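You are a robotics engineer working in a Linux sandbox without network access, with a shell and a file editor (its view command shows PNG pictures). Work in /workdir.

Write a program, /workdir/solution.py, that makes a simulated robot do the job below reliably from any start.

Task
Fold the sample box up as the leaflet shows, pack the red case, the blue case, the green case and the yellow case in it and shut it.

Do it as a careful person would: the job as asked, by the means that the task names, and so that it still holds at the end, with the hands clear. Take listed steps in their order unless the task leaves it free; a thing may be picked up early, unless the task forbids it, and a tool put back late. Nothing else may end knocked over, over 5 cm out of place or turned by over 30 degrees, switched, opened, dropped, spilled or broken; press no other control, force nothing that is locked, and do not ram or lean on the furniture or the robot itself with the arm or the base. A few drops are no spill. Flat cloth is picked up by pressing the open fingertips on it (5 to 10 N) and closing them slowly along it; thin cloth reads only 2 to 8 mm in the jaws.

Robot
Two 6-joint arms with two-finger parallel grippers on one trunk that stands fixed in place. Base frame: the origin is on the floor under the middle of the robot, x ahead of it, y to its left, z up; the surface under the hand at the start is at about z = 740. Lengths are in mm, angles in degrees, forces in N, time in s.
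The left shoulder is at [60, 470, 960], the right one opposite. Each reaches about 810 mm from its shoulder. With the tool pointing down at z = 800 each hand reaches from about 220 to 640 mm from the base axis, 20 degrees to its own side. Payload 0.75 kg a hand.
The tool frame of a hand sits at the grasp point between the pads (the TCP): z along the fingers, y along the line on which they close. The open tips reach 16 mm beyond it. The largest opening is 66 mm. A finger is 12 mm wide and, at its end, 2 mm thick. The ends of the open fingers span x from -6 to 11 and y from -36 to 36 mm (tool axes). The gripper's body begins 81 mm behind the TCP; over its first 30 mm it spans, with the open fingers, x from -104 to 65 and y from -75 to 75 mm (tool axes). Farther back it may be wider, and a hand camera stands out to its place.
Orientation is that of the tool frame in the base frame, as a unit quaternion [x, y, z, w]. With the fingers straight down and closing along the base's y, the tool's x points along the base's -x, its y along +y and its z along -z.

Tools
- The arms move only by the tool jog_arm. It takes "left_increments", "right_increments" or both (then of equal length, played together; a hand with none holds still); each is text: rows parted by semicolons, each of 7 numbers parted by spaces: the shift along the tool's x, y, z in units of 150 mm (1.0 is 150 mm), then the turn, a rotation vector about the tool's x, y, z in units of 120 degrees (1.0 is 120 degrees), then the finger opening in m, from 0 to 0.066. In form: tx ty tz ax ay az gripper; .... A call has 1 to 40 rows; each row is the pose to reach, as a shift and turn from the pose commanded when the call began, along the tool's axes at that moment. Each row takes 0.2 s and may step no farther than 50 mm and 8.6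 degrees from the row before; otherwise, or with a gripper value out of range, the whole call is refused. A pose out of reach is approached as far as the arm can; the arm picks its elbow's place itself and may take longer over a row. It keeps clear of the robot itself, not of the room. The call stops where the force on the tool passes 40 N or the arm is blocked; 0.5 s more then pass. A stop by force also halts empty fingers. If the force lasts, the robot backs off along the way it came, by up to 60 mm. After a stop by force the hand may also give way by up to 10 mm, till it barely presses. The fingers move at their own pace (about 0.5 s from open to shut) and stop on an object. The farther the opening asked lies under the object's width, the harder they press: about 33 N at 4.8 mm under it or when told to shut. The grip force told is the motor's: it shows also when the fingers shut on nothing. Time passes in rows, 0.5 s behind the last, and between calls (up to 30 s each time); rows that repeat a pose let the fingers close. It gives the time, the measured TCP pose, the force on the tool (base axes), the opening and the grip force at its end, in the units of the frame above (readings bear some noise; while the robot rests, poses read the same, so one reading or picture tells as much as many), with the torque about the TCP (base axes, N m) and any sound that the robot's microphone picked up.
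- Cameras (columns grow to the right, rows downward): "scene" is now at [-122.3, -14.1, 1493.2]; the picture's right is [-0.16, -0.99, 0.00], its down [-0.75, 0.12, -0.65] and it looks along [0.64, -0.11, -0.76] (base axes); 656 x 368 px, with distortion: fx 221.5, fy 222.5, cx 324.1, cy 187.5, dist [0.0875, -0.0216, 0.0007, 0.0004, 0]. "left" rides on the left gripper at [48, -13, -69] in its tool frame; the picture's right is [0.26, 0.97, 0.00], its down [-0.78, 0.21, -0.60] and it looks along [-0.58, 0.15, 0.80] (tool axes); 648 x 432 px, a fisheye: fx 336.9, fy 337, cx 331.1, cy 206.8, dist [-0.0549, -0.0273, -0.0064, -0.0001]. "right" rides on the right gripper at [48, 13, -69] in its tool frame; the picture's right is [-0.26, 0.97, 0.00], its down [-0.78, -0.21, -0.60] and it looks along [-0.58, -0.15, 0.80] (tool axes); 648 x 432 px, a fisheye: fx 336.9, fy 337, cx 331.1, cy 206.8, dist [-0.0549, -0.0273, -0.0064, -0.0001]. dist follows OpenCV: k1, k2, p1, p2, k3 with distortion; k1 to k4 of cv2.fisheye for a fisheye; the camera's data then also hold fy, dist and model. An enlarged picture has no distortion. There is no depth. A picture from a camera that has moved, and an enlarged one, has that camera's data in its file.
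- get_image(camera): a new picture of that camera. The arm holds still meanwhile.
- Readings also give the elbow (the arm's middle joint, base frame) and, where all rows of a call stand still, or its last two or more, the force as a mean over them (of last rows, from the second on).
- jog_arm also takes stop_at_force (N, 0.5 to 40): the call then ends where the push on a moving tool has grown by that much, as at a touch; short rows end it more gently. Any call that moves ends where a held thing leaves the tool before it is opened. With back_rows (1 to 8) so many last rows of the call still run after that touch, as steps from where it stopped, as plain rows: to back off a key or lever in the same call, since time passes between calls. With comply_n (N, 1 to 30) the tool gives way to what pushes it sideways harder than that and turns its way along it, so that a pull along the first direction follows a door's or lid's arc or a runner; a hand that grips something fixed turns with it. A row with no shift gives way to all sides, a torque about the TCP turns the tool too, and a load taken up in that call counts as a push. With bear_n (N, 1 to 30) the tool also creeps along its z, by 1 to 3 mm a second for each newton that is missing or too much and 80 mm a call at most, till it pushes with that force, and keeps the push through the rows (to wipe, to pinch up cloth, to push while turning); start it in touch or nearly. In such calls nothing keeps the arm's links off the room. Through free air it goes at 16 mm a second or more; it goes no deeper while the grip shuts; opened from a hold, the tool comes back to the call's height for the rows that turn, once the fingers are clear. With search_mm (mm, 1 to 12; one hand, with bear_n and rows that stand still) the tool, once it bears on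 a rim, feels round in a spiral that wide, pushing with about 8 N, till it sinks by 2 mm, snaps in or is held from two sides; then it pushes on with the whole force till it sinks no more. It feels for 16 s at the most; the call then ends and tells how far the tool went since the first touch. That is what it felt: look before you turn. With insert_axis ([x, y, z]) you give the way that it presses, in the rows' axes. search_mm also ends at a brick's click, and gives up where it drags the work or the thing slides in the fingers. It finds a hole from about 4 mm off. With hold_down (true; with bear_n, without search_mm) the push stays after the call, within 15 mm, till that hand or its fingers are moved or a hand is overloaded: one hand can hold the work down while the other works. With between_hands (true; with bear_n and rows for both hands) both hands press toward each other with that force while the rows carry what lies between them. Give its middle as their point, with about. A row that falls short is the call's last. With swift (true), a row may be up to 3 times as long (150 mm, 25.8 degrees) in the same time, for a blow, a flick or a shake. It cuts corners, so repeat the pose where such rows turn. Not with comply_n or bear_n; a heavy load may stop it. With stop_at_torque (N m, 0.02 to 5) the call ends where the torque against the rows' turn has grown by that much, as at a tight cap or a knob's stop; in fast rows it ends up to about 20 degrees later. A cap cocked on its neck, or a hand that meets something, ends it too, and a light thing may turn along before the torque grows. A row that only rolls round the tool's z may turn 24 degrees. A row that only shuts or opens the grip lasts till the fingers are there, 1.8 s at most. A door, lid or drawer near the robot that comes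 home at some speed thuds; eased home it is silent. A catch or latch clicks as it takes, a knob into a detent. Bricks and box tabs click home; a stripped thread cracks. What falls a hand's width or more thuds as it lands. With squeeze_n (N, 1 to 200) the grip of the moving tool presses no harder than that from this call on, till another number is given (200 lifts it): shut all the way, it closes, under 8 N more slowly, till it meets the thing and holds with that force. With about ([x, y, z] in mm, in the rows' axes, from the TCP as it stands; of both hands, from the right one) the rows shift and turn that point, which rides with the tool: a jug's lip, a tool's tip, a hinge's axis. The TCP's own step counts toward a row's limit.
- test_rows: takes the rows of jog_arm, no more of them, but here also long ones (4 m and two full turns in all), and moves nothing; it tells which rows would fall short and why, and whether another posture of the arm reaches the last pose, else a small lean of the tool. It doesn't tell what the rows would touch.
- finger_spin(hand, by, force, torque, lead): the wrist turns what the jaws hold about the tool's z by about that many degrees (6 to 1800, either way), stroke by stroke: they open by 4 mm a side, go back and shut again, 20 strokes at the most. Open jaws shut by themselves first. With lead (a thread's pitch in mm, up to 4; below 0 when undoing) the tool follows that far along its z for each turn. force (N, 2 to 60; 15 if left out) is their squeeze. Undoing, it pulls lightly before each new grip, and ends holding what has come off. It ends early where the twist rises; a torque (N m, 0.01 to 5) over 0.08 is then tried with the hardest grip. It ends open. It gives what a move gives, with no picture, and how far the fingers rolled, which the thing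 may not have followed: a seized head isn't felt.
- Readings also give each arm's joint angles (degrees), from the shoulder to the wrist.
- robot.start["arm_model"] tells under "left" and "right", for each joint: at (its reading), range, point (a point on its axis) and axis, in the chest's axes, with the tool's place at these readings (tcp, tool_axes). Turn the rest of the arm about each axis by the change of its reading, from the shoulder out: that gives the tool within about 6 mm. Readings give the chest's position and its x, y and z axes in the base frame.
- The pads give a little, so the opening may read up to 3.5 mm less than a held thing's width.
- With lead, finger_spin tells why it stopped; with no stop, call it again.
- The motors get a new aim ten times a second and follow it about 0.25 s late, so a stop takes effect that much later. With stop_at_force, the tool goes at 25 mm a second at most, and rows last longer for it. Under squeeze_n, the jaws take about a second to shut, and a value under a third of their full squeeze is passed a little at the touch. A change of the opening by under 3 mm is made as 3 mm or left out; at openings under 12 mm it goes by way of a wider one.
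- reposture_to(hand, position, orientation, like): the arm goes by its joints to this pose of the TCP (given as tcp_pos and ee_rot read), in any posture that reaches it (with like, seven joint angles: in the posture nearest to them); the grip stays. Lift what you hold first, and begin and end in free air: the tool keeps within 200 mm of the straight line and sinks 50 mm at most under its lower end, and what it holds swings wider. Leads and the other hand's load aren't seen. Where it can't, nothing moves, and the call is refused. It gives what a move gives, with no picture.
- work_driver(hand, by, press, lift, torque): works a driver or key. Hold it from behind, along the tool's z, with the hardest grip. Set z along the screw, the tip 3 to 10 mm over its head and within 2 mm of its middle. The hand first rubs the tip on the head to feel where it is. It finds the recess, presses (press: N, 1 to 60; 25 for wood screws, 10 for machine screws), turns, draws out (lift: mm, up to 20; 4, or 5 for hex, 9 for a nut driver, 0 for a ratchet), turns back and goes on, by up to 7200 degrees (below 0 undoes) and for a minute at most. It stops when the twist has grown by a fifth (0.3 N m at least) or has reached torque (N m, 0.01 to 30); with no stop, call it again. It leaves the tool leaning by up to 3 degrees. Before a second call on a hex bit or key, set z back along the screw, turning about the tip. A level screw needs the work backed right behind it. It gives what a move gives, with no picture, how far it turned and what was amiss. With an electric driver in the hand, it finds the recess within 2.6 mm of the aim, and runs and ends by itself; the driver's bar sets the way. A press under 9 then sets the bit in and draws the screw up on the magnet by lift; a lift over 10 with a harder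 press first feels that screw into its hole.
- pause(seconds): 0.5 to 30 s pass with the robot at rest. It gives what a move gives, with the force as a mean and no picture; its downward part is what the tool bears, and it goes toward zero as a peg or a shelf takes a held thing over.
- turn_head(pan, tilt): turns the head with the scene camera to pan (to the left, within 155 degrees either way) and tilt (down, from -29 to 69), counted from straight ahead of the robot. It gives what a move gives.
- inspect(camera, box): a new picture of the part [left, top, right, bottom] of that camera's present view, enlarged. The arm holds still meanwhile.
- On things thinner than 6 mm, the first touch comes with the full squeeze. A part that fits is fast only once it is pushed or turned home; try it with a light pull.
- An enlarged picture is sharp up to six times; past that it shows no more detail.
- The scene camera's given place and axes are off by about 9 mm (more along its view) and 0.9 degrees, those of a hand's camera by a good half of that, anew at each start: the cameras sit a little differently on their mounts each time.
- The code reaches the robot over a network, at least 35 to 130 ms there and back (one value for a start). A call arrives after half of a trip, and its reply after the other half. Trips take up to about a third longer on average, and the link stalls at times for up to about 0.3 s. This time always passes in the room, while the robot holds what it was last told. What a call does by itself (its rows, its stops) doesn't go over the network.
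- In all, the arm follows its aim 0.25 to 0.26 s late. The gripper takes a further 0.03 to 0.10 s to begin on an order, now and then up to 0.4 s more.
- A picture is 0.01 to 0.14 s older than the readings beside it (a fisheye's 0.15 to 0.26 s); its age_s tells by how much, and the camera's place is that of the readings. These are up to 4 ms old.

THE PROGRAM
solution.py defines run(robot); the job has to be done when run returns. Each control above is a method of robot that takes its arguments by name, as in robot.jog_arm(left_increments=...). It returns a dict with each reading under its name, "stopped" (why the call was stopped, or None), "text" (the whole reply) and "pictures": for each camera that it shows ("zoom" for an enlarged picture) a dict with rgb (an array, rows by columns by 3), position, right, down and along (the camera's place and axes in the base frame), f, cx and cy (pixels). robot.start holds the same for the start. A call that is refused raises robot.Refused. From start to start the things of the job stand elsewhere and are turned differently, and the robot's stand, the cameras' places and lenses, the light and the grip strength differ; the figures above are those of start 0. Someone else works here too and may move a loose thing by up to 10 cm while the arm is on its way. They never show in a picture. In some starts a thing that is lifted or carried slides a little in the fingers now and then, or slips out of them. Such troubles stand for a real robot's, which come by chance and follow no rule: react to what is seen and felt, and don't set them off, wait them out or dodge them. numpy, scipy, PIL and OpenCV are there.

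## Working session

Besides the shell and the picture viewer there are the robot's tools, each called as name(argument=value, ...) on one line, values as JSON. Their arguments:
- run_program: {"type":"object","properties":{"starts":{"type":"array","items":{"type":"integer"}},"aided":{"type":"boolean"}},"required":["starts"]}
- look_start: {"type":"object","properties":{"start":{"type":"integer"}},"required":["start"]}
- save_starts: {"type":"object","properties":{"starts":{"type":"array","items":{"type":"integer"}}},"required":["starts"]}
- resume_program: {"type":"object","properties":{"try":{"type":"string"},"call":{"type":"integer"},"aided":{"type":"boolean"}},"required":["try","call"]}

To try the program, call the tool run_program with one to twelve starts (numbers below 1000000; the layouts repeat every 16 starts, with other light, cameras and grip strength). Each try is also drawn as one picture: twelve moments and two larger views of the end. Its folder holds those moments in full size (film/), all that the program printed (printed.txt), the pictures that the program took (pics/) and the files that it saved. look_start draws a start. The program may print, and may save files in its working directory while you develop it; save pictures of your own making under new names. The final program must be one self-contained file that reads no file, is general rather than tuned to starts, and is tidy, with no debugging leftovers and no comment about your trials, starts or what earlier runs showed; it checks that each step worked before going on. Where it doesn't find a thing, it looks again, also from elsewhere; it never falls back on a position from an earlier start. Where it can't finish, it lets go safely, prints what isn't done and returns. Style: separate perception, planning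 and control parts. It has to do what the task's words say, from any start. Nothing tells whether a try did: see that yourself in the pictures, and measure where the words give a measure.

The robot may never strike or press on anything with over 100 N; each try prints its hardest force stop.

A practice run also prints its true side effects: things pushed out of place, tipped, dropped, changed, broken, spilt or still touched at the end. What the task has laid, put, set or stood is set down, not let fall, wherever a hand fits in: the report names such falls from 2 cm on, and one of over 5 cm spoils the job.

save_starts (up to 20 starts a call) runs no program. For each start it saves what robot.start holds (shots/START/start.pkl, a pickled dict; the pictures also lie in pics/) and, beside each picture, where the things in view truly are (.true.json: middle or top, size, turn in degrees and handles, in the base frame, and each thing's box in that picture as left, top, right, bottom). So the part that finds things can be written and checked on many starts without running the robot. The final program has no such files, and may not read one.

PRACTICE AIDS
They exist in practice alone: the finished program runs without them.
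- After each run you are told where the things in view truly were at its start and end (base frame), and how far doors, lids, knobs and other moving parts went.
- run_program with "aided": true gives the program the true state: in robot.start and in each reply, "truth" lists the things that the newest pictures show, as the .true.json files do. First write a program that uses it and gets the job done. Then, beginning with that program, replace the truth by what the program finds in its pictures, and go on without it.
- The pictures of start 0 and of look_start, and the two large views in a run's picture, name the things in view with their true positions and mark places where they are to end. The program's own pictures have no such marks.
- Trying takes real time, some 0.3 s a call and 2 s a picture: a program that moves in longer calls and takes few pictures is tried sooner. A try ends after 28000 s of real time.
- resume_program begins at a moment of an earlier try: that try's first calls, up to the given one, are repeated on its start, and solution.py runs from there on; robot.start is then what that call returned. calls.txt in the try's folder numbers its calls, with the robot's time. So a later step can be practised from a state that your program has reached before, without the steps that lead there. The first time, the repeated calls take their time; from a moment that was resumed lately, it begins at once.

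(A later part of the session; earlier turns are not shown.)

View /workdir/m1.png

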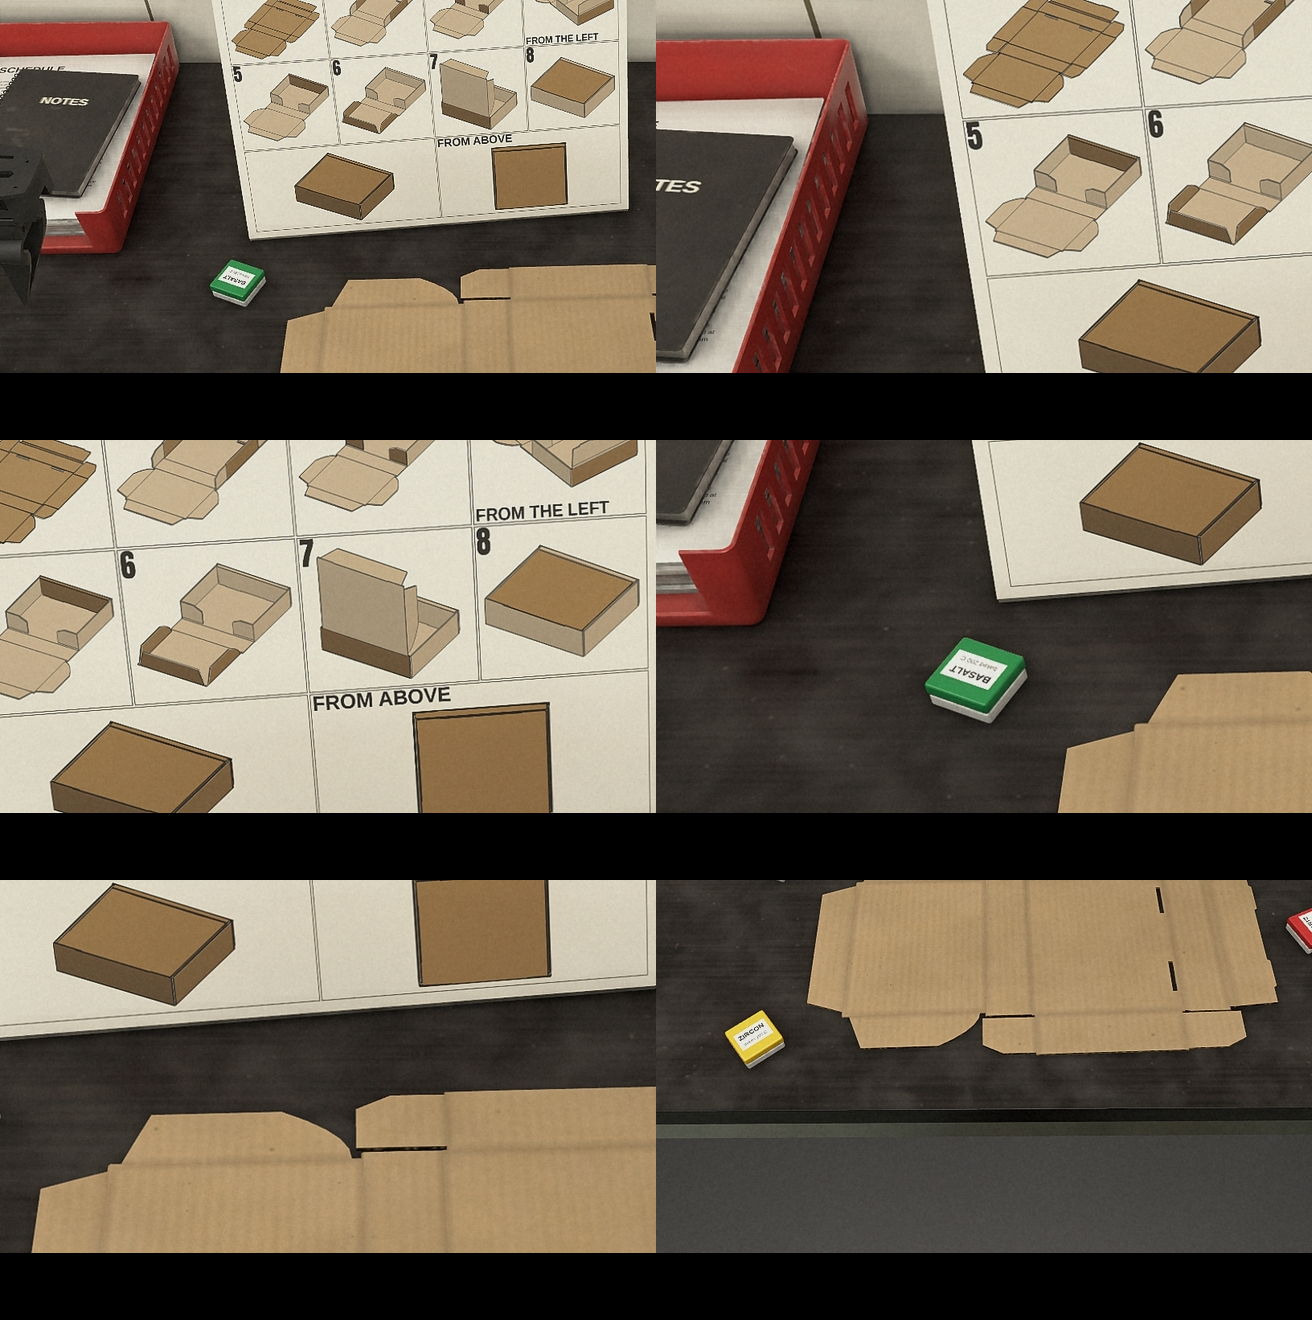

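```bash
cd /workdir; cat > solution.py <<'EOF'
import numpy as np, json
from scipy.spatial.transform import Rotation as R

def run(robot):
    s = robot.start
    for hand, p in (("left",[330,420,1000]),("right",[330,-420,1000])):
        r = robot.reposture_to(hand=hand, position=p, orientation=[0,1,0,0])
    r = robot.turn_head(pan=0, tilt=50)
    r = robot.get_image(camera="scene")
    print(json.dumps(r["truth"]))
    r = robot.inspect(camera="scene", box=[225,60,375,160])
    r = robot.inspect(camera="scene", box=[235,75,300,110])
    r = robot.inspect(camera="scene", box=[295,72,360,108])
    r = robot.inspect(camera="scene", box=[235,100,300,135])
    r = robot.inspect(camera="scene", box=[295,97,360,133])
    for b in ([245,155,355,215],[310,155,420,215],[245,185,355,245],[310,185,420,245]):
        r = robot.inspect(camera="scene", box=b)
        print(r["text"])
    print(json.dumps(r["truth"]))
    for ya in (0,):
        r = robot.reposture_to(hand="right", position=[420,-100,900], orientation=[0,1,0,0])
        r = robot.get_image(camera="right")
        r = robot.inspect(camera="right", box=[100,0,548,300])
        r = robot.jog_arm(right_increments="0 0 0 0 0 0 0;0 0 0 0 0 0 0;0 0 0 0 0 0 0")
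        print(r["text"], r["pictures"].keys())
        r = robot.get_image(camera="right")
        r = robot.inspect(camera="scene", box=[310,120,420,200])
EOF
```

```text
(no output)
```

run_program(starts=[7], aided=true)

```text
start 7: the program ran to its end; ended at 9 s after 19 calls; force stops 0; side effects: none; picture: runs/003_start7/film.png
truly, at the start (base frame, mm): sample box middle [441.0, -74.0, 741.0], turned 2.0 degrees; red case middle [447.0, -300.0, 749.0], turned 25.0 degrees; sample box inside top [441.0, -72.0, 743.0], turned 2.0 degrees; blue case middle [640.0, -215.0, 749.0], turned 4.0 degrees; green case middle [548.0, 286.0, 749.0], turned 66.0 degrees; yellow case middle [316.0, 267.0, 749.0], turned -51.0 degrees; sample box left front ear middle [330.0, -179.0, 741.0], turned to -0.0 degrees (shut 90.0, open 0.0); sample box front wall middle [444.0, -173.0, 741.0], turned to -0.0 degrees (shut 90.0, open 0.0); sample box wall top middle [444.0, -199.0, 741.0], turned to -0.0 degrees (shut 90.0, open 0.0); sample box inner wall middle [445.0, -224.0, 741.0], turned to 0.0 degrees (shut 90.0, open 0.0); sample box left side middle [327.0, -77.0, 741.0], turned to 0.0 degrees (shut 90.0, open 0.0); sample box right front ear middle [558.0, -172.0, 741.0], turned to -0.0 degrees (shut 90.0, open 0.0); sample box left lid wing middle [331.0, 119.0, 741.0], turned to 0.0 degrees (shut 90.0, open 0.0); sample box left back ear middle [324.0, 21.0, 741.0], turned to 0.0 degrees (shut 90.0, open 0.0); sample box right side middle [555.0, -71.0, 741.0], turned to 0.0 degrees (shut 90.0, open 0.0); sample box back wall middle [438.0, 25.0, 741.0], turned to -0.0 degrees (shut 90.0, open 0.0)
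truly, at the end (base frame, mm): sample box middle [441.0, -74.0, 741.0], turned 2.0 degrees; red case middle [447.0, -300.0, 749.0], turned 25.0 degrees; sample box inside top [441.0, -72.0, 743.0], turned 2.0 degrees; blue case middle [640.0, -215.0, 749.0], turned 4.0 degrees; green case middle [548.0, 286.0, 749.0], turned 66.0 degrees; yellow case middle [316.0, 267.0, 749.0], turned -51.0 degrees; sample box front wall middle [444.0, -173.0, 741.0], turned to -0.0 degrees (shut 90.0, open 0.0); sample box left side middle [327.0, -77.0, 741.0], turned to 0.0 degrees (shut 90.0, open 0.0); sample box wall top middle [444.0, -199.0, 741.0], turned to -0.0 degrees (shut 90.0, open 0.0); sample box left front ear middle [330.0, -179.0, 741.0], turned to -0.0 degrees (shut 90.0, open 0.0); sample box inner wall middle [445.0, -224.0, 741.0], turned to 0.0 degrees (shut 90.0, open 0.0); sample box back wall middle [438.0, 25.0, 741.0], turned to -0.0 degrees (shut 90.0, open 0.0); sample box right side middle [555.0, -71.0, 741.0], turned to 0.0 degrees (shut 90.0, open 0.0); sample box right front ear middle [558.0, -172.0, 741.0], turned to -0.0 degrees (shut 90.0, open 0.0); sample box left back ear middle [324.0, 21.0, 741.0], turned to 0.0 degrees (shut 90.0, open 0.0); sample box right back ear middle [552.0, 28.0, 741.0], turned to 0.0 degrees (shut 90.0, open 0.0)
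truly, parts that move: sample box left front ear turns from 90 (shut) to 0 (open) degrees: -0 at the start, -0 to -0 on the way, -0 at the end; sample box front wall turns from 90 (shut) to 0 (open) degrees: -0 at the start, -0 to -0 on the way, -0 at the end; sample box wall top turns from 90 (shut) to 0 (open) degrees: -0 at the start, -0 to -0 on the way, -0 at the end; sample box inner wall turns from 90 (shut) to 0 (open) degrees: 0 at the start, 0 to 0 on the way, 0 at the end; sample box left side turns from 90 (shut) to 0 (open) degrees: 0 at the start, 0 to 0 on the way, 0 at the end; sample box right front ear turns from 90 (shut) to 0 (open) degrees: -0 at the start, -0 to -0 on the way, -0 at the end; sample box left lid wing turns from 90 (shut) to 0 (open) degrees: 0 at the start, 0 to 0 on the way, 0 at the end; sample box left back ear turns from 90 (shut) to 0 (open) degrees: 0 at the start, 0 to 0 on the way, 0 at the end
ample box left front ear", "centre": [330.0, -179.0, 741.0], "handles": [[340.0, -201.0, 741.0]], "moves": "turns", "axis": [-1.0, -0.03, 0.0], "pivot": [328.0, -150.0, 741.0], "now": -0.0, "shut_open": [90.0, 0.0]}, {"name": "sample box wall top", "centre": [444.0, -199.0, 741.0], "moves": "turns", "axis": [-1.0, -0.03, 0.0], "pivot": [444.0, -195.0, 741.0], "now": -0.0, "shut_open": [90.0, 0.0]}, {"name": "sample box front wall", "centre": [444.0, -173.0, 741.0], "moves": "turns", "axis": [-1.0, -0.03, 0.0], "pivot": [443.0, -150.0, 741.0], "now": -0.0, "shut_open": [90.0, 0.0]}, {"name": "sample box left lid wing", "centre": [331.0, 119.0, 741.0], "handles": [[319.0, 129.0, 741.0]], "moves": "turns", "axis": [-0.03, 1.0, 0.0], "pivot": [348.0, 117.0, 741.0], "now": 0.0, "shut_open": [90.0, 0.0]}, {"name": "sample box lid", "centre":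 [435.0, 119.0, 741.0], "moves": "turns", "axis": [1.0, 0.03, 0.0], "pivot": [437.0, 48.0, 741.0], "now": 0.0, "shut_open": [90.0, 0.0]}, {"name": "sample box right front ear", "centre": [558.0, -172.0, 741.0], "handles": [[554.0, -195.0, 741.0]], "moves": "turns", "axis": [-1.0, -0.03, 0.0], "pivot": [558.0, -144.0, 741.0], "now": -0.0, "shut_open": [90.0, 0.0]}, {"name": "sample box left side", "centre": [327.0, -77.0, 741.0], "moves": "turns", "axis": [-0.03, 1.0, 0.0], "pivot": [349.0, -77.0, 741.0], "now": 0.0, "shut_open": [90.0, 0.0]}, {"name": "sample box right lid wing", "centre": [539.0, 125.0, 741.0], "handles": [[551.0, 136.0, 741.0]], "moves": "turns", "axis": [0.03, -1.0, 0.0], "pivot": [522.0, 122.0, 741.0], "now": 0.0, "shut_open": [90.0, 0.0]}]
time_s: 8.7
left_tcp_pos: [328.7, 419.4, 994.6]
left_ee_rot: [0.001, 1.0, 0.003, -0.009]
left_contact_force: [0.1, 0.9, 0.5]
left_mean force: [0.87, 0.1, 0.09]
left_moment: [0.02, -0.03, -0.02]
left_grip_width: 65.9
left_grasp_force: 0.0
left_joint angles: [10.8, -13.9, 0.0, 117.6, -0.1, 77.3, 10.7]
left_elbow: [46.1, 473.1, 1265.9]
right_tcp_pos: [416.7, -103.2, 890.7]
right_ee_rot: [-0.002, 1.0, -0.01, -0.009]
right_contact_force: [-2.6, -2.3, 0.4]
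right_mean force: [-2.33, -2.27, -0.13]
right_moment: [0.07, -0.04, -0.03]
right_grip_width: 0.0
right_grasp_force: 25.2
right_joint angles: [45.9, 36.6, 0.0, 67.9, -0.1, 77.1, 45.6]
right_elbow: [218.1, -307.1, 1165.1]
right joints allow a turn about the tool's z of: [130.0, -220.0]
chest position: [-0.0, 0.0, 960.0]
chest axes: [[1.0, 0.0, 0.0], [0.0, 1.0, 0.0], [0.0, 0.0, 1.0]]
head pan, tilt: [0.0, 50.0] dict_keys([])
```

```bash
cd /workdir; ls runs/003_start7/pics; python3 -c "
from PIL import Image
ims=[Image.open(f'runs/003_start7/pics/{i:03d}_zoom.png') for i in range(5,14)]
print([i.size for i in ims])
W=Image.new('RGB',(656*2,373*3))
for i,m in enumerate(ims[1:5]+ims[:1]): W.paste(m,((i%2)*656,(i//2)*373))
W.save('m1.png')
W=Image.new('RGB',(656*2,373*2))
for i,m in enumerate(ims[5:9]): W.paste(m,((i%2)*656,(i//2)*373))
W.save('m2.png')
"; head -c 6000 runs/003_start7/printed.txt
```

```text
000_left.json
000_left.png
000_right.json
000_right.png
000_scene.json
000_scene.png
004_scene.json
004_scene.png
005_zoom.json
005_zoom.png
006_zoom.json
006_zoom.png
007_zoom.json
007_zoom.png
008_zoom.json
008_zoom.png
009_zoom.json
009_zoom.png
010_zoom.json
010_zoom.png
011_zoom.json
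011_zoom.png
012_zoom.json
012_zoom.png
013_zoom.json
013_zoom.png
015_right.json
015_right.png
016_zoom.json
016_zoom.png
018_right.json
018_right.png
019_zoom.json
019_zoom.png
[(656, 373), (656, 373), (656, 373), (656, 373), (656, 373), (656, 373), (656, 373), (656, 373), (656, 373)]
[{"name": "sample box", "centre": [441.0, -74.0, 741.0], "size": [183.0, 153.0, 3.0], "yaw": 2.0, "tilt": 0, "foot_top_z": [740.0, 743.0]}, {"name": "red case", "centre": [447.0, -300.0, 749.0], "size": [41.0, 41.0, 18.0], "yaw": 25.0, "tilt": 0, "foot_top_z": [740.0, 758.0]}, {"name": "sample box inside", "top": [441.0, -72.0, 743.0], "size": [156.0, 116.0], "yaw": 2.0}, {"name": "blue case", "centre": [640.0, -215.0, 749.0], "size": [41.0, 41.0, 18.0], "yaw": 4.0, "tilt": 0, "foot_top_z": [740.0, 758.0]}, {"name": "green case", "centre": [548.0, 286.0, 749.0], "size": [41.0, 41.0, 18.0], "yaw": 66.0, "tilt": 0, "foot_top_z": [740.0, 758.0]}, {"name": "yellow case", "centre": [316.0, 267.0, 749.0], "size": [41.0, 41.0, 18.0], "yaw": -51.0, "tilt": 0, "foot_top_z": [740.0, 758.0]}, {"name": "sample box inner wall", "centre": [445.0, -224.0, 741.0], "handles": [[446.0, -238.0, 741.0]], "moves": "turns", "axis": [-1.0, -0.03, 0.0], "pivot": [445.0, -202.0, 741.0], "now": 0.0, "shut_open": [90.0, 0.0]}, {"name": "sample box lid flap", "centre": [433.0, 209.0, 741.0], "handles": [[432.0, 220.0, 741.0]], "moves": "turns", "axis": [1.0, 0.03, 0.0], "pivot": [433.0, 191.0, 741.0], "now": 0.0, "shut_open": [90.0, 0.0]}, {"name": "sample box left front ear", "centre": [330.0, -179.0, 741.0], "handles": [[340.0, -201.0, 741.0]], "moves": "turns", "axis": [-1.0, -0.03, 0.0], "pivot": [328.0, -150.0, 741.0], "now": -0.0, "shut_open": [90.0, 0.0]}, {"name": "sample box wall top", "centre": [444.0, -199.0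, 741.0], "moves": "turns", "axis": [-1.0, -0.03, 0.0], "pivot": [444.0, -195.0, 741.0], "now": -0.0, "shut_open": [90.0, 0.0]}, {"name": "sample box front wall", "centre": [444.0, -173.0, 741.0], "moves": "turns", "axis": [-1.0, -0.03, 0.0], "pivot": [443.0, -150.0, 741.0], "now": -0.0, "shut_open": [90.0, 0.0]}, {"name": "sample box left lid wing", "centre": [331.0, 119.0, 741.0], "handles": [[319.0, 129.0, 741.0]], "moves": "turns", "axis": [-0.03, 1.0, 0.0], "pivot": [348.0, 117.0, 741.0], "now": 0.0, "shut_open": [90.0, 0.0]}, {"name": "sample box lid", "centre": [435.0, 119.0, 741.0], "moves": "turns", "axis": [1.0, 0.03, 0.0], "pivot": [437.0, 48.0, 741.0], "now": 0.0, "shut_open": [90.0, 0.0]}, {"name": "sample box right front ear", "centre": [558.0, -172.0, 741.0], "handles": [[554.0, -195.0, 741.0]], "moves": "turns", "axis": [-1.0, -0.03, 0.0], "pivot": [558.0, -144.0, 741.0], "now": -0.0, "shut_open": [90.0, 0.0]}, {"name": "sample box left side", "centre": [327.0, -77.0, 741.0], "moves": "turns", "axis": [-0.03, 1.0, 0.0], "pivot": [349.0, -77.0, 741.0], "now": 0.0, "shut_open": [90.0, 0.0]}, {"name": "sample box right lid wing", "centre": [539.0, 125.0, 741.0], "handles": [[551.0, 136.0, 741.0]], "moves": "turns", "axis": [0.03, -1.0, 0.0], "pivot": [522.0, 122.0, 741.0], "now": 0.0, "shut_open": [90.0, 0.0]}]
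5.99 times; it has an f, cx and cy of its own
6.02 times; it has an f, cx and cy of its own
5.99 times; it has an f, cx and cy of its own
6.02 times; it has an f, cx and cy of its own
[{"name": "sample box", "centre": [441.0, -74.0, 741.0], "size": [183.0, 153.0, 3.0], "yaw": 2.0, "tilt": 0, "foot_top_z": [740.0, 743.0]}, {"name": "red case", "centre": [447.0, -300.0, 749.0], "size": [41.0, 41.0, 18.0], "yaw": 25.0, "tilt": 0, "foot_top_z": [740.0, 758.0]}, {"name": "sample box inside", "top": [441.0, -72.0, 743.0], "size": [156.0, 116.0], "yaw": 2.0}, {"name": "blue case", "centre": [640.0, -215.0, 749.0], "size": [41.0, 41.0, 18.0], "yaw": 4.0, "tilt": 0, "foot_top_z": [740.0, 758.0]}, {"name": "green case", "centre": [548.0, 286.0, 749.0], "size": [41.0, 41.0, 18.0], "yaw": 66.0, "tilt": 0, "foot_top_z": [740.0, 758.0]}, {"name": "yellow case", "centre": [316.0, 267.0, 749.0], "size": [41.0, 41.0, 18.0], "yaw": -51.0, "tilt": 0, "foot_top_z": [740.0, 758.0]}, {"name": "sample box inner wall", "centre": [445.0, -224.0, 741.0], "handles": [[446.0, -238.0, 741.0]], "moves": "turns", "axis": [-1.0, -0.03, 0.0], "pivot": [445.0, -202.0, 741.0], "now": 0.0, "shut_open": [90.0, 0.0]}, {"name": "sample box lid flap", "centre": [433.0, 209.0, 741.0], "handles": [[432.0, 220.0, 741.0]], "moves": "turns", "axis": [1.0, 0.03, 0.0], "pivot": [433.0, 191.0, 741.0], "now": 0.0, "shut_open": [90.0, 0.0]}, {"name": "sample box left front ear", "centre": [330.0, -179.0, 741.0], "handles": [[340.0, -201.0, 741.0]], "moves": "turns", "axis": [-1.0, -0.03, 0.0], "pivot": [328.0, -150.0, 741.0], "now": -0.0, "shut_open": [90.0, 0.0]}, {"name": "sample box wall top", "centre": [444.0, -199.0, 741.0], "moves": "turns", "axis": [-1.0, -0.03, 0.0], "pivot": [444.0, -195.0, 741.0], "now": -0.0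, "shut_open": [90.0, 0.0]}, {"name": "sample box front wall", "centre": [444.0, -173.0, 741.0], "moves": "turns", "axis": [-1.0, -0.03, 0.0], "pivot": [443.0, -150.0, 741.0], "now": -0.0, "shut_open": [90.0, 0.0]}, {"name": "sample box left lid wing", "centre": [331.0, 119.0, 741.0], "handles": [[319.0, 129.0, 741.0]], "moves": "turns", "axis": [-0.03, 1.0, 0.0], "pivot": [348.0, 117.0, 741.0], "now": 0.0, "shut_open": [90.0, 0.0]}, {"name": "sample box lid", "centre": [435.0, 119.0, 741.0], "moves": "turns", "axis": [1.0, 0.03, 0.0], "pivot": [437.0, 48.0, 741.0], "now": 0.0, "shut_open": [90.0, 0.0]}, {"name": "sample box right front ear", "centre": [558.0, -172.0, 741.0], "handles": [[554.0, -195.0, 741.0]], "moves": "turns", "axis": [-1.0, -0.03, 0.0], "pivot": [558.0, -144.0, 741.0], "now": -0.0, "shut_open": [90.0, 0.0]}, {"name": "sample box left side", "centre": [327.0, -77.0, 741.0], "moves": "turns", "axis": [-0.03, 1.0, 0.0], "pivot": [349.0, -77.0, 741.0], "now": 0.0, "shut_open": [90.0, 0.0]}, {"name": "sample box right lid wing", "centre": [539.0, 125.0, 741.0], "handles": [[551.0, 136.0, 741.0]], "moves": "turns", "axis": [0.03, -1.0, 0.0], "pivot": [522.0, 122.0, 741.0], "now": 0.0, "shut_open": [90.0, 0.0]}]
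time_s: 8.7
left_tcp_pos: [328.7, 419.4, 994.6]
left_ee_rot: [0.001, 1.0, 0.003, -0.009]
lef
```

View /workdir/m1.png

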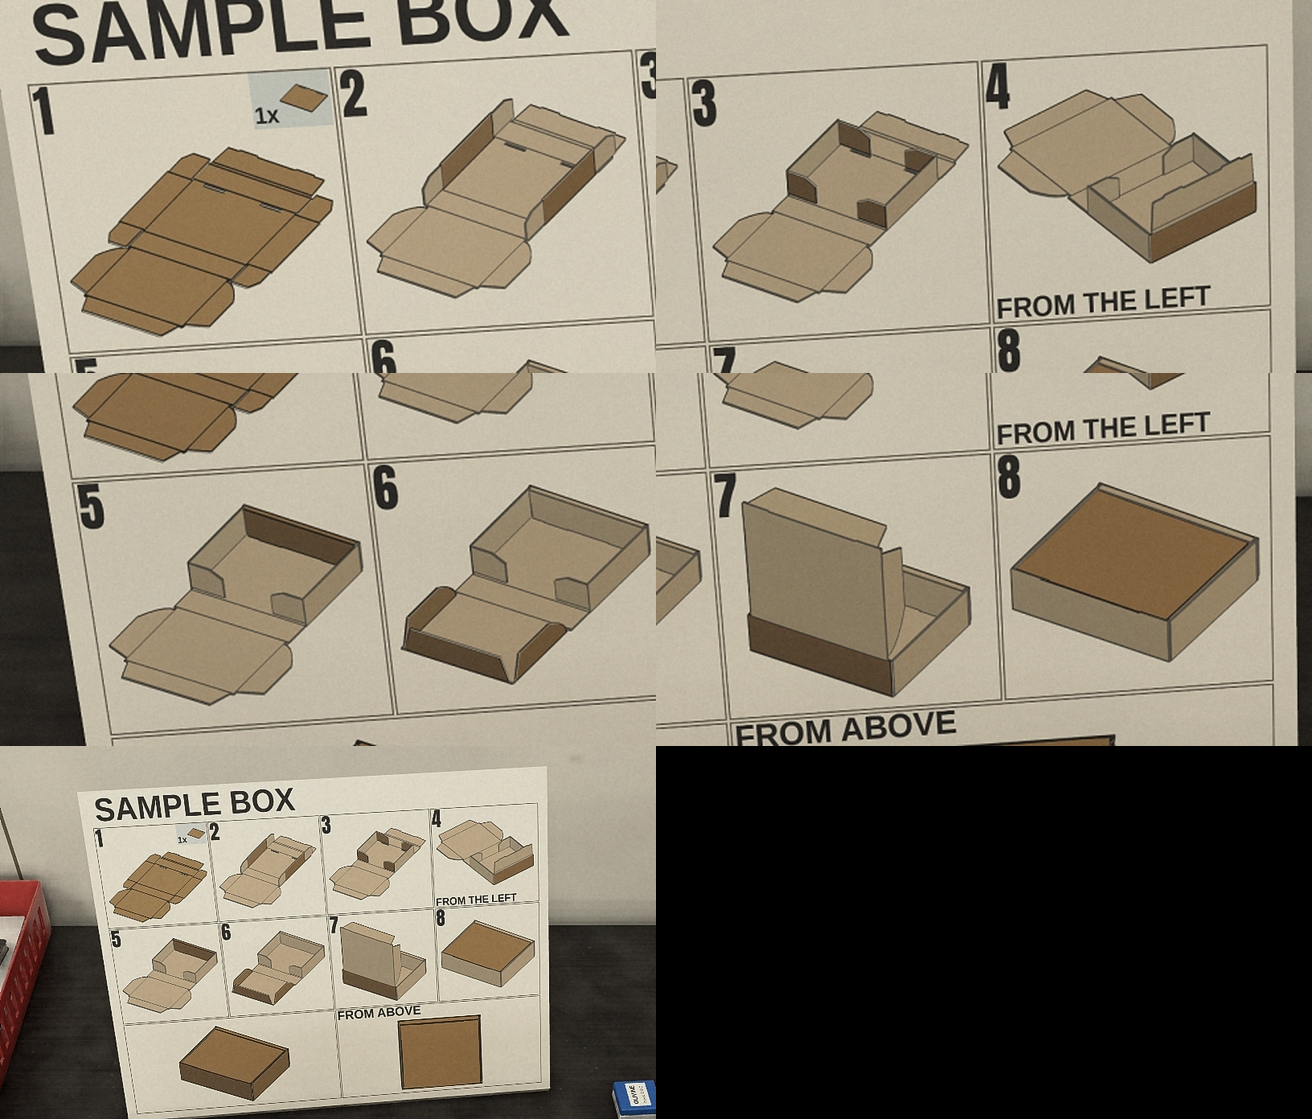

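View /workdir/m2.png

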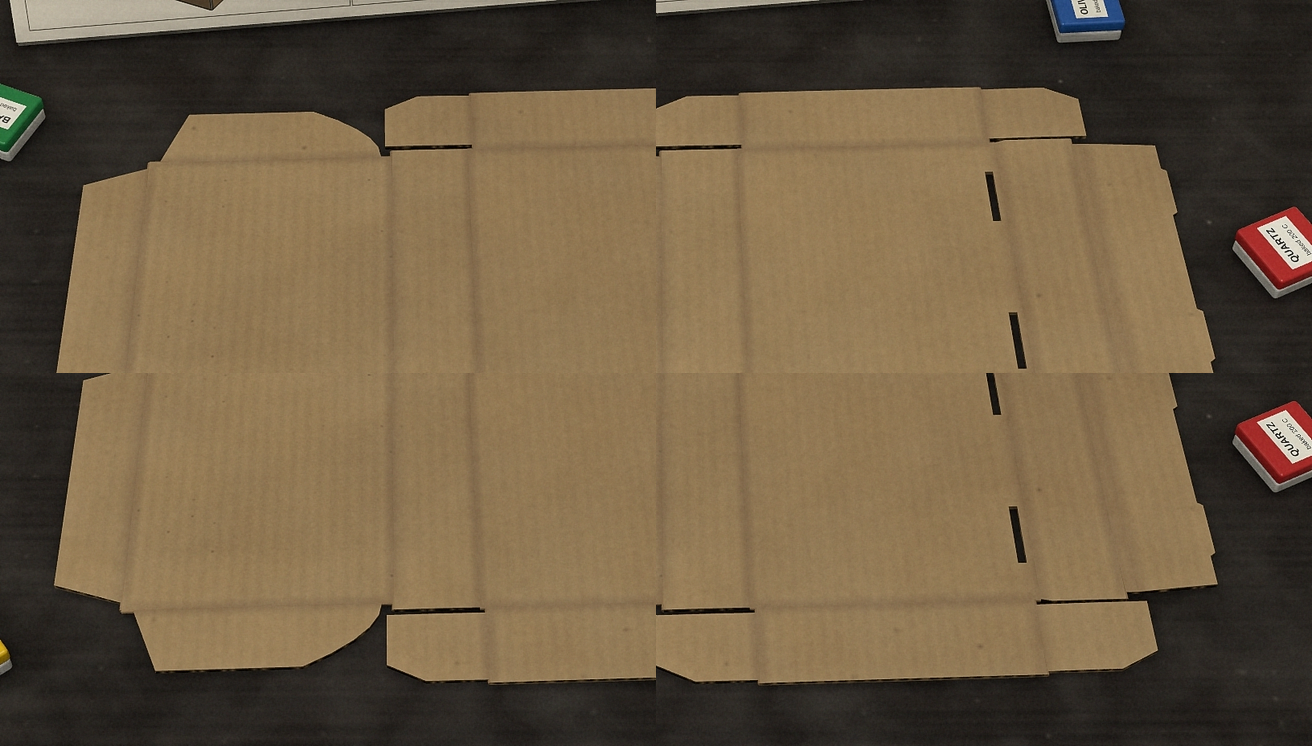

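```bash
cd /workdir; python3 -c "
from PIL import Image
ims=[Image.open(f'runs/003_start7/pics/{i}.png') for i in ['015_right','016_zoom','018_right','019_zoom']]
print([i.size for i in ims])
W=Image.new('RGB',(656*2,440*2))
for i,m in enumerate(ims): W.paste(m,((i%2)*656,(i//2)*440))
W.save('m1.png')
"; cat runs/003_start7/pics/016_zoom.json
```

```text
[(648, 432), (648, 648), (648, 432), (656, 373)]
{"position": [369.3, -88.8, 960.7], "right": [0.2498, 0.968, -0.0239], "down": [0.7866, -0.1885, 0.5879], "along": [0.5646, -0.1656, -0.8086], "f": 288.3, "cx": 345.0, "cy": 425.6, "age_s": 0.191}
```

View /workdir/m1.png

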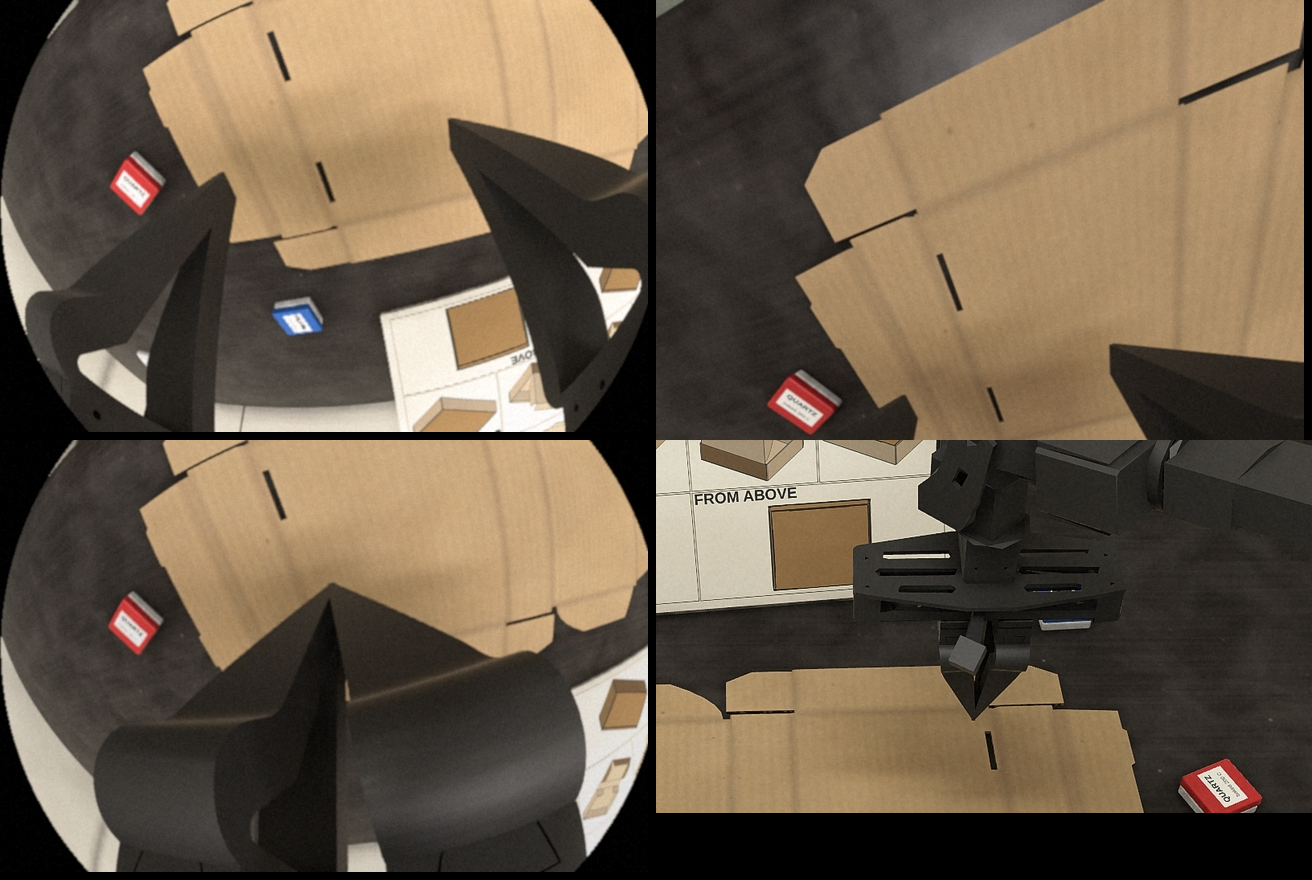

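```bash
cd /workdir; pip list 2>/dev/null | head -40; which gcc g++ cc; cat > geo0.py <<'EOF'
import json,numpy as np,collections
from scipy.optimize import least_squares
D=[]
for i in range(16):
    T={}
    for c in ['scene','left','right']:
        for t in json.load(open(f'shots/{i}/pics/000_{c}.true.json'))['things']: T[t['name']]=t
    pts={}
    for n,t in T.items():
        if n.startswith('sample box'):
            for k in ('centre','pivot','top'):
                if k in t: pts[n[11:]+':'+k]=t[k][:2]
            if 'handles' in t: pts[n[11:]+':handle']=t['handles'][0][:2]
    D.append((T['sample box'],pts))
names=sorted({k for _,p in D for k in p})
P=[np.array([*b['centre'][:2],np.radians(b['yaw'])]) for b,_ in D]
def loc(p,q):
    c,s=np.cos(p[2]),np.sin(p[2]); d=np.array(q)-p[:2]; return np.array([c*d[0]+s*d[1],-s*d[0]+c*d[1]])
for it in range(10):
    M={n:np.mean([loc(P[i],D[i][1][n]) for i in range(16) if n in D[i][1]],0) for n in names}
    for i in range(16):
        P[i]=least_squares(lambda p:np.concatenate([loc(p,q)-M[n] for n,q in D[i][1].items()]),P[i]).x
for n in names:
    a=[loc(P[i],D[i][1][n]) for i in range(16) if n in D[i][1]]
    print(n,np.round(np.mean(a,0),1),np.round(np.std(a,0),1),len(a))
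print(P[7],np.degrees(P[7][2]))
np.save('true_poses.npy',np.array(P))
EOF
python3 geo0.py
```

```text
:centre [0.1 0.1] [0.2 0.3] 16
back wall:centre [-0.1 99.3] [0.3 0.2] 16
back wall:pivot [-0.  76.8] [0.2 0.3] 16
front wall:centre [  0.1 -99.4] [0.2 0.3] 14
front wall:pivot [  0.1 -76.5] [0.3 0.3] 14
inner wall:centre [   0.2 -150.6] [0.3 0.3] 14
inner wall:handle [   0.2 -164.5] [0.2 0.3] 14
inner wall:pivot [   0.2 -128.3] [0.3 0.3] 14
inside:top [0.1 1.7] [0.3 0.3] 16
leaflet:centre [307.  102.1] [0. 0.] 1
left back ear:centre [-114.    98.8] [0.2 0.3] 10
left back ear:handle [-104.8  117.6] [0.3 0.3] 10
left back ear:pivot [-114.7   73.2] [0.1 0.2] 10
left front ear:centre [-113.9 -101.7] [0.2 0.3] 14
left front ear:handle [-104.5 -124. ] [0.2 0.2] 14
left front ear:pivot [-114.7  -73.3] [0.3 0.3] 14
left lid wing:centre [-104.1  196. ] [0.3 0.3] 11
left lid wing:handle [-115.9  206.4] [0.2 0.3] 11
left lid wing:pivot [-86.9 193.3] [0.2 0.2] 11
left side:centre [-114.1   -0. ] [0.4 0.2] 8
left side:pivot [-91.4  -0. ] [0.3 0.3] 8
lid flap:centre [-1.000e-01  2.827e+02] [0.2 0.3] 11
lid flap:handle [1.000e-01 2.937e+02] [0.2 0.3] 11
lid flap:pivot [-1.000e-01  2.647e+02] [0.3 0.2] 11
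lid:centre [1.000e-01 1.932e+02] [0.2 0.2] 14
lid:pivot [-1.000e-01  1.216e+02] [0.3 0.3] 14
right back ear:centre [113.9  98.5] [0.3 0.1] 7
right back ear:handle [109.7 117.6] [0.2 0.2] 7
right back ear:pivot [114.9  73.5] [0.2 0.2] 7
right front ear:centre [ 114.2 -101.6] [0.2 0.3] 9
right front ear:handle [ 110.  -123.9] [0.3 0.3] 9
right front ear:pivot [115.  -73.1] [0.3 0.3] 9
right lid wing:centre [104.1 196.1] [0.3 0.2] 8
right lid wing:handle [116.1 206.3] [0.3 0.2] 8
right lid wing:pivot [ 87.  193.5] [0.2 0.3] 8
right side:centre [114.2  -0. ] [0.3 0.3] 9
right side:pivot [91.7  0.1] [0.3 0.3] 9
wall top:centre [ 1.000e-01 -1.249e+02] [0.3 0.2] 14
wall top:pivot [ 1.000e-01 -1.216e+02] [0.3 0.2] 14
[ 4.40778121e+02 -7.38792904e+01  2.85425895e-02] 1.63536991214403which: no gcc in (/usr/local/sbin:/usr/local/bin:/usr/sbin:/usr/bin:/sbin:/bin)
which: no g++ in (/usr/local/sbin:/usr/local/bin:/usr/sbin:/usr/bin:/sbin:/bin)
which: no cc in (/usr/local/sbin:/usr/local/bin:/usr/sbin:/usr/bin:/sbin:/bin)
```

```bash
cd /workdir; cat > geo1.py <<'EOF'
import json,numpy as np,cv2
P=np.load('true_poses.npy')[7]
c,s=np.cos(P[2]),np.sin(P[2])
S=3.0
vs=np.arange(320,-195,-1/S); us=np.arange(160,-160,-1/S)
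V,U=np.meshgrid(vs,us)
X=np.stack([P[0]+c*U-s*V,P[1]+s*U+c*V,np.full_like(U,743)],-1)
acc=np.zeros(U.shape+(3,));w=np.zeros(U.shape)
for i in range(10,14):
    j=json.load(open(f'runs/003_start7/pics/{i:03d}_zoom.json')); im=cv2.imread(f'runs/003_start7/pics/{i:03d}_zoom.png')
    d=X-np.array(j['position']); z=d@np.array(j['along'])
    x=(d@np.array(j['right']))/z*j['f']+j['cx']; y=(d@np.array(j['down']))/z*j['f']+j['cy']
    o=cv2.remap(im,x.astype('f4'),y.astype('f4'),cv2.INTER_CUBIC).astype(float)
    m=(x>2)&(x<653)&(y>2)&(y<370)
    acc+=o*m[...,None]; w+=m
o=(acc/np.maximum(w,1)[...,None])
cv2.imwrite('rect.png',np.clip(o*1.3,0,255).astype('u1'))
m=((o[...,2]-o[...,0]>35)&(o[...,2]>85)).astype('u1')
cs,h=cv2.findContours(m,cv2.RETR_CCOMP,cv2.CHAIN_APPROX_NONE)
k=max(range(len(cs)),key=lambda i:cv2.contourArea(cs[i]))
for i in range(len(cs)):
    if i==k or (h[0][i][3]==k and cv2.contourArea(cs[i])>300):
        a=cv2.approxPolyDP(cs[i],2.2,True)[:,0]
        print([(round(float(us[y]),1),round(float(vs[x]),1)) for x,y in a])
EOF
python3 geo1.py
```

```text
[(105.3, -179.0), (107.0, -170.7), (108.3, -131.0), (109.3, -129.0), (113.3, -128.7), (113.3, -88.3), (111.3, -83.0), (111.7, -80.0), (115.0, -80.0), (115.7, -138.7), (145.7, -138.7), (156.3, -118.7), (156.0, -80.0), (158.0, -77.3), (157.3, 67.3), (157.0, 70.0), (155.0, 71.3), (155.0, 104.0), (144.3, 123.0), (114.7, 122.7), (114.3, 71.0), (111.3, 70.3), (110.7, 118.3), (109.7, 119.7), (106.0, 120.3), (106.7, 125.7), (114.7, 127.7), (120.7, 131.7), (128.7, 140.0), (136.7, 152.0), (143.3, 165.3), (143.7, 243.0), (105.7, 258.0), (105.7, 264.0), (100.3, 265.3), (99.3, 266.7), (89.3, 298.7), (87.0, 302.0), (-57.0, 299.7), (-68.7, 263.7), (-73.7, 263.0), (-75.3, 261.7), (-75.3, 255.7), (-111.3, 240.3), (-111.0, 164.7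), (-104.0, 150.7), (-94.7, 137.0), (-84.0, 127.3), (-80.7, 125.3), (-74.3, 124.0), (-74.0, 118.7), (-77.7, 117.7), (-77.3, 72.0), (-79.7, 68.7), (-81.0, 69.3), (-80.7, 101.7), (-81.7, 121.0), (-111.3, 120.7), (-121.3, 101.0), (-121.3, 69.0), (-123.7, 68.3), (-122.3, -81.0), (-120.3, -81.3), (-119.7, -120.7), (-109.0, -139.7), (-79.7, -139.3), (-80.0, -81.0), (-77.7, -80.7), (-76.3, -84.0), (-78.0, -91.3), (-77.7, -129.0), (-73.3, -130.0), (-69.3, -179.3), (-52.0, -179.3), (-49.0, -182.3), (-18.0, -182.3), (-15.7, -179.3), (51.7, -179.0), (54.3, -182.0), (85.0, -182.0), (88.0, -179.0)]
[(-15.3, -74.7), (-15.3, -78.7), (-17.3, -79.3), (-53.3, -78.7), (-52.7, -74.3)]
[(88.3, -74.3), (87.7, -78.7), (50.3, -78.3), (51.0, -73.7)]
```

View /workdir/rect.png

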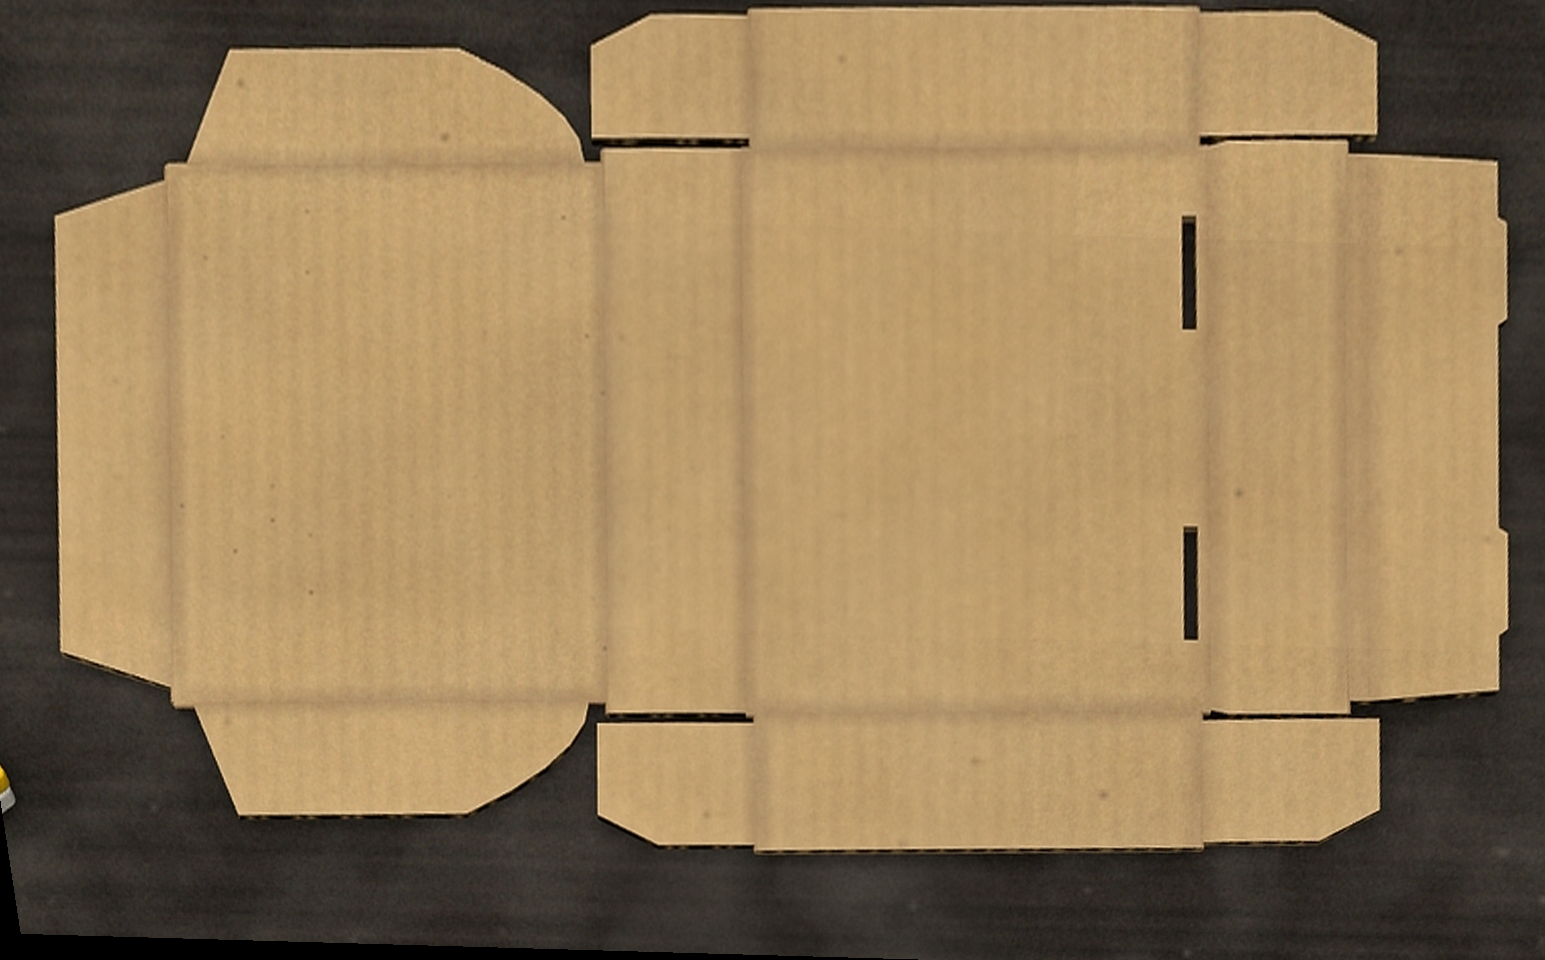

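```bash
mkdir -p /workdir/dev && cd /workdir/dev && cat > base.py <<'EOF'
import numpy as np, cv2, json, pickle, os, time
from scipy.spatial.transform import Rotation as Rot
np.set_printoptions(precision=1, suppress=True, linewidth=160)

def pose(p=(0,0,0), R=np.eye(3)):
    T=np.eye(4); T[:3,:3]=R; T[:3,3]=p; return T
def inv(T):
    return pose(-T[:3,:3].T@T[:3,3], T[:3,:3].T)
def rot(axis,deg):
    a=np.asarray(axis,float); return Rot.from_rotvec(a/np.linalg.norm(a)*np.radians(deg)).as_matrix()
def rotvec(R): return Rot.from_matrix(R).as_rotvec()
def apply(T,P): return np.asarray(P,float)@T[:3,:3].T+T[:3,3]
DOWN=np.diag([-1.,1,-1])
def reading(r,h):
    return pose(r[h+'_tcp_pos'],Rot.from_quat(r[h+'_ee_rot']).as_matrix())
EOF
cat > e1.py <<'EOF'
def run(robot):
    print(os.getcwd(), os.path.exists('/workdir/dev/base.py'))
    log=[]
    for hand, p in (("left",[330,420,1000]),("right",[330,-420,1000])):
        r = robot.reposture_to(hand=hand, position=p, orientation=[0,1,0,0])
    t=robot.test_rows(right_increments="0 0 0 0 0 0 0.066; -2 0 0 0 0 0 0.066; -4 0 0 0 0 0 0.066")
    print(t)
    rng=np.random.default_rng(0)
    b=[t for t in robot.start['truth'] if t['name']=='sample box'][0]
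    for hand,sg in (("right",-1),("left",1)):
        for k in range(22):
            p=np.array(b['centre'])+[rng.uniform(-100,100),sg*rng.uniform(-30,120)+50,rng.uniform(70,160)]
            az=np.degrees(np.arctan2(p[1]-sg*470,p[0]-60))
            R=rot([0,0,1],az)@rot([0,1,0],-rng.uniform(-10,35))@rot([1,0,0],rng.uniform(-25,25))@rot([0,0,1],rng.uniform(-110,110))@DOWN
            try:
                r=robot.reposture_to(hand=hand,position=p.tolist(),orientation=Rot.from_matrix(R).as_quat().tolist())
            except robot.Refused as e:
                print('refused',e); continue
            robot.pause(seconds=0.5)
            r=robot.get_image(camera=hand)
            r['cmd']=pose(p,R); r['hand']=hand
            log.append(r)
        r = robot.reposture_to(hand=hand, position=[330,sg*420,1000], orientation=[0,1,0,0])
    print(log[-1].keys()); print(log[-1]['text'])
    pickle.dump((robot.start,log),open('log.pkl','wb'))
EOF
cat base.py e1.py > ../solution.py
```

```text
(no output)
```

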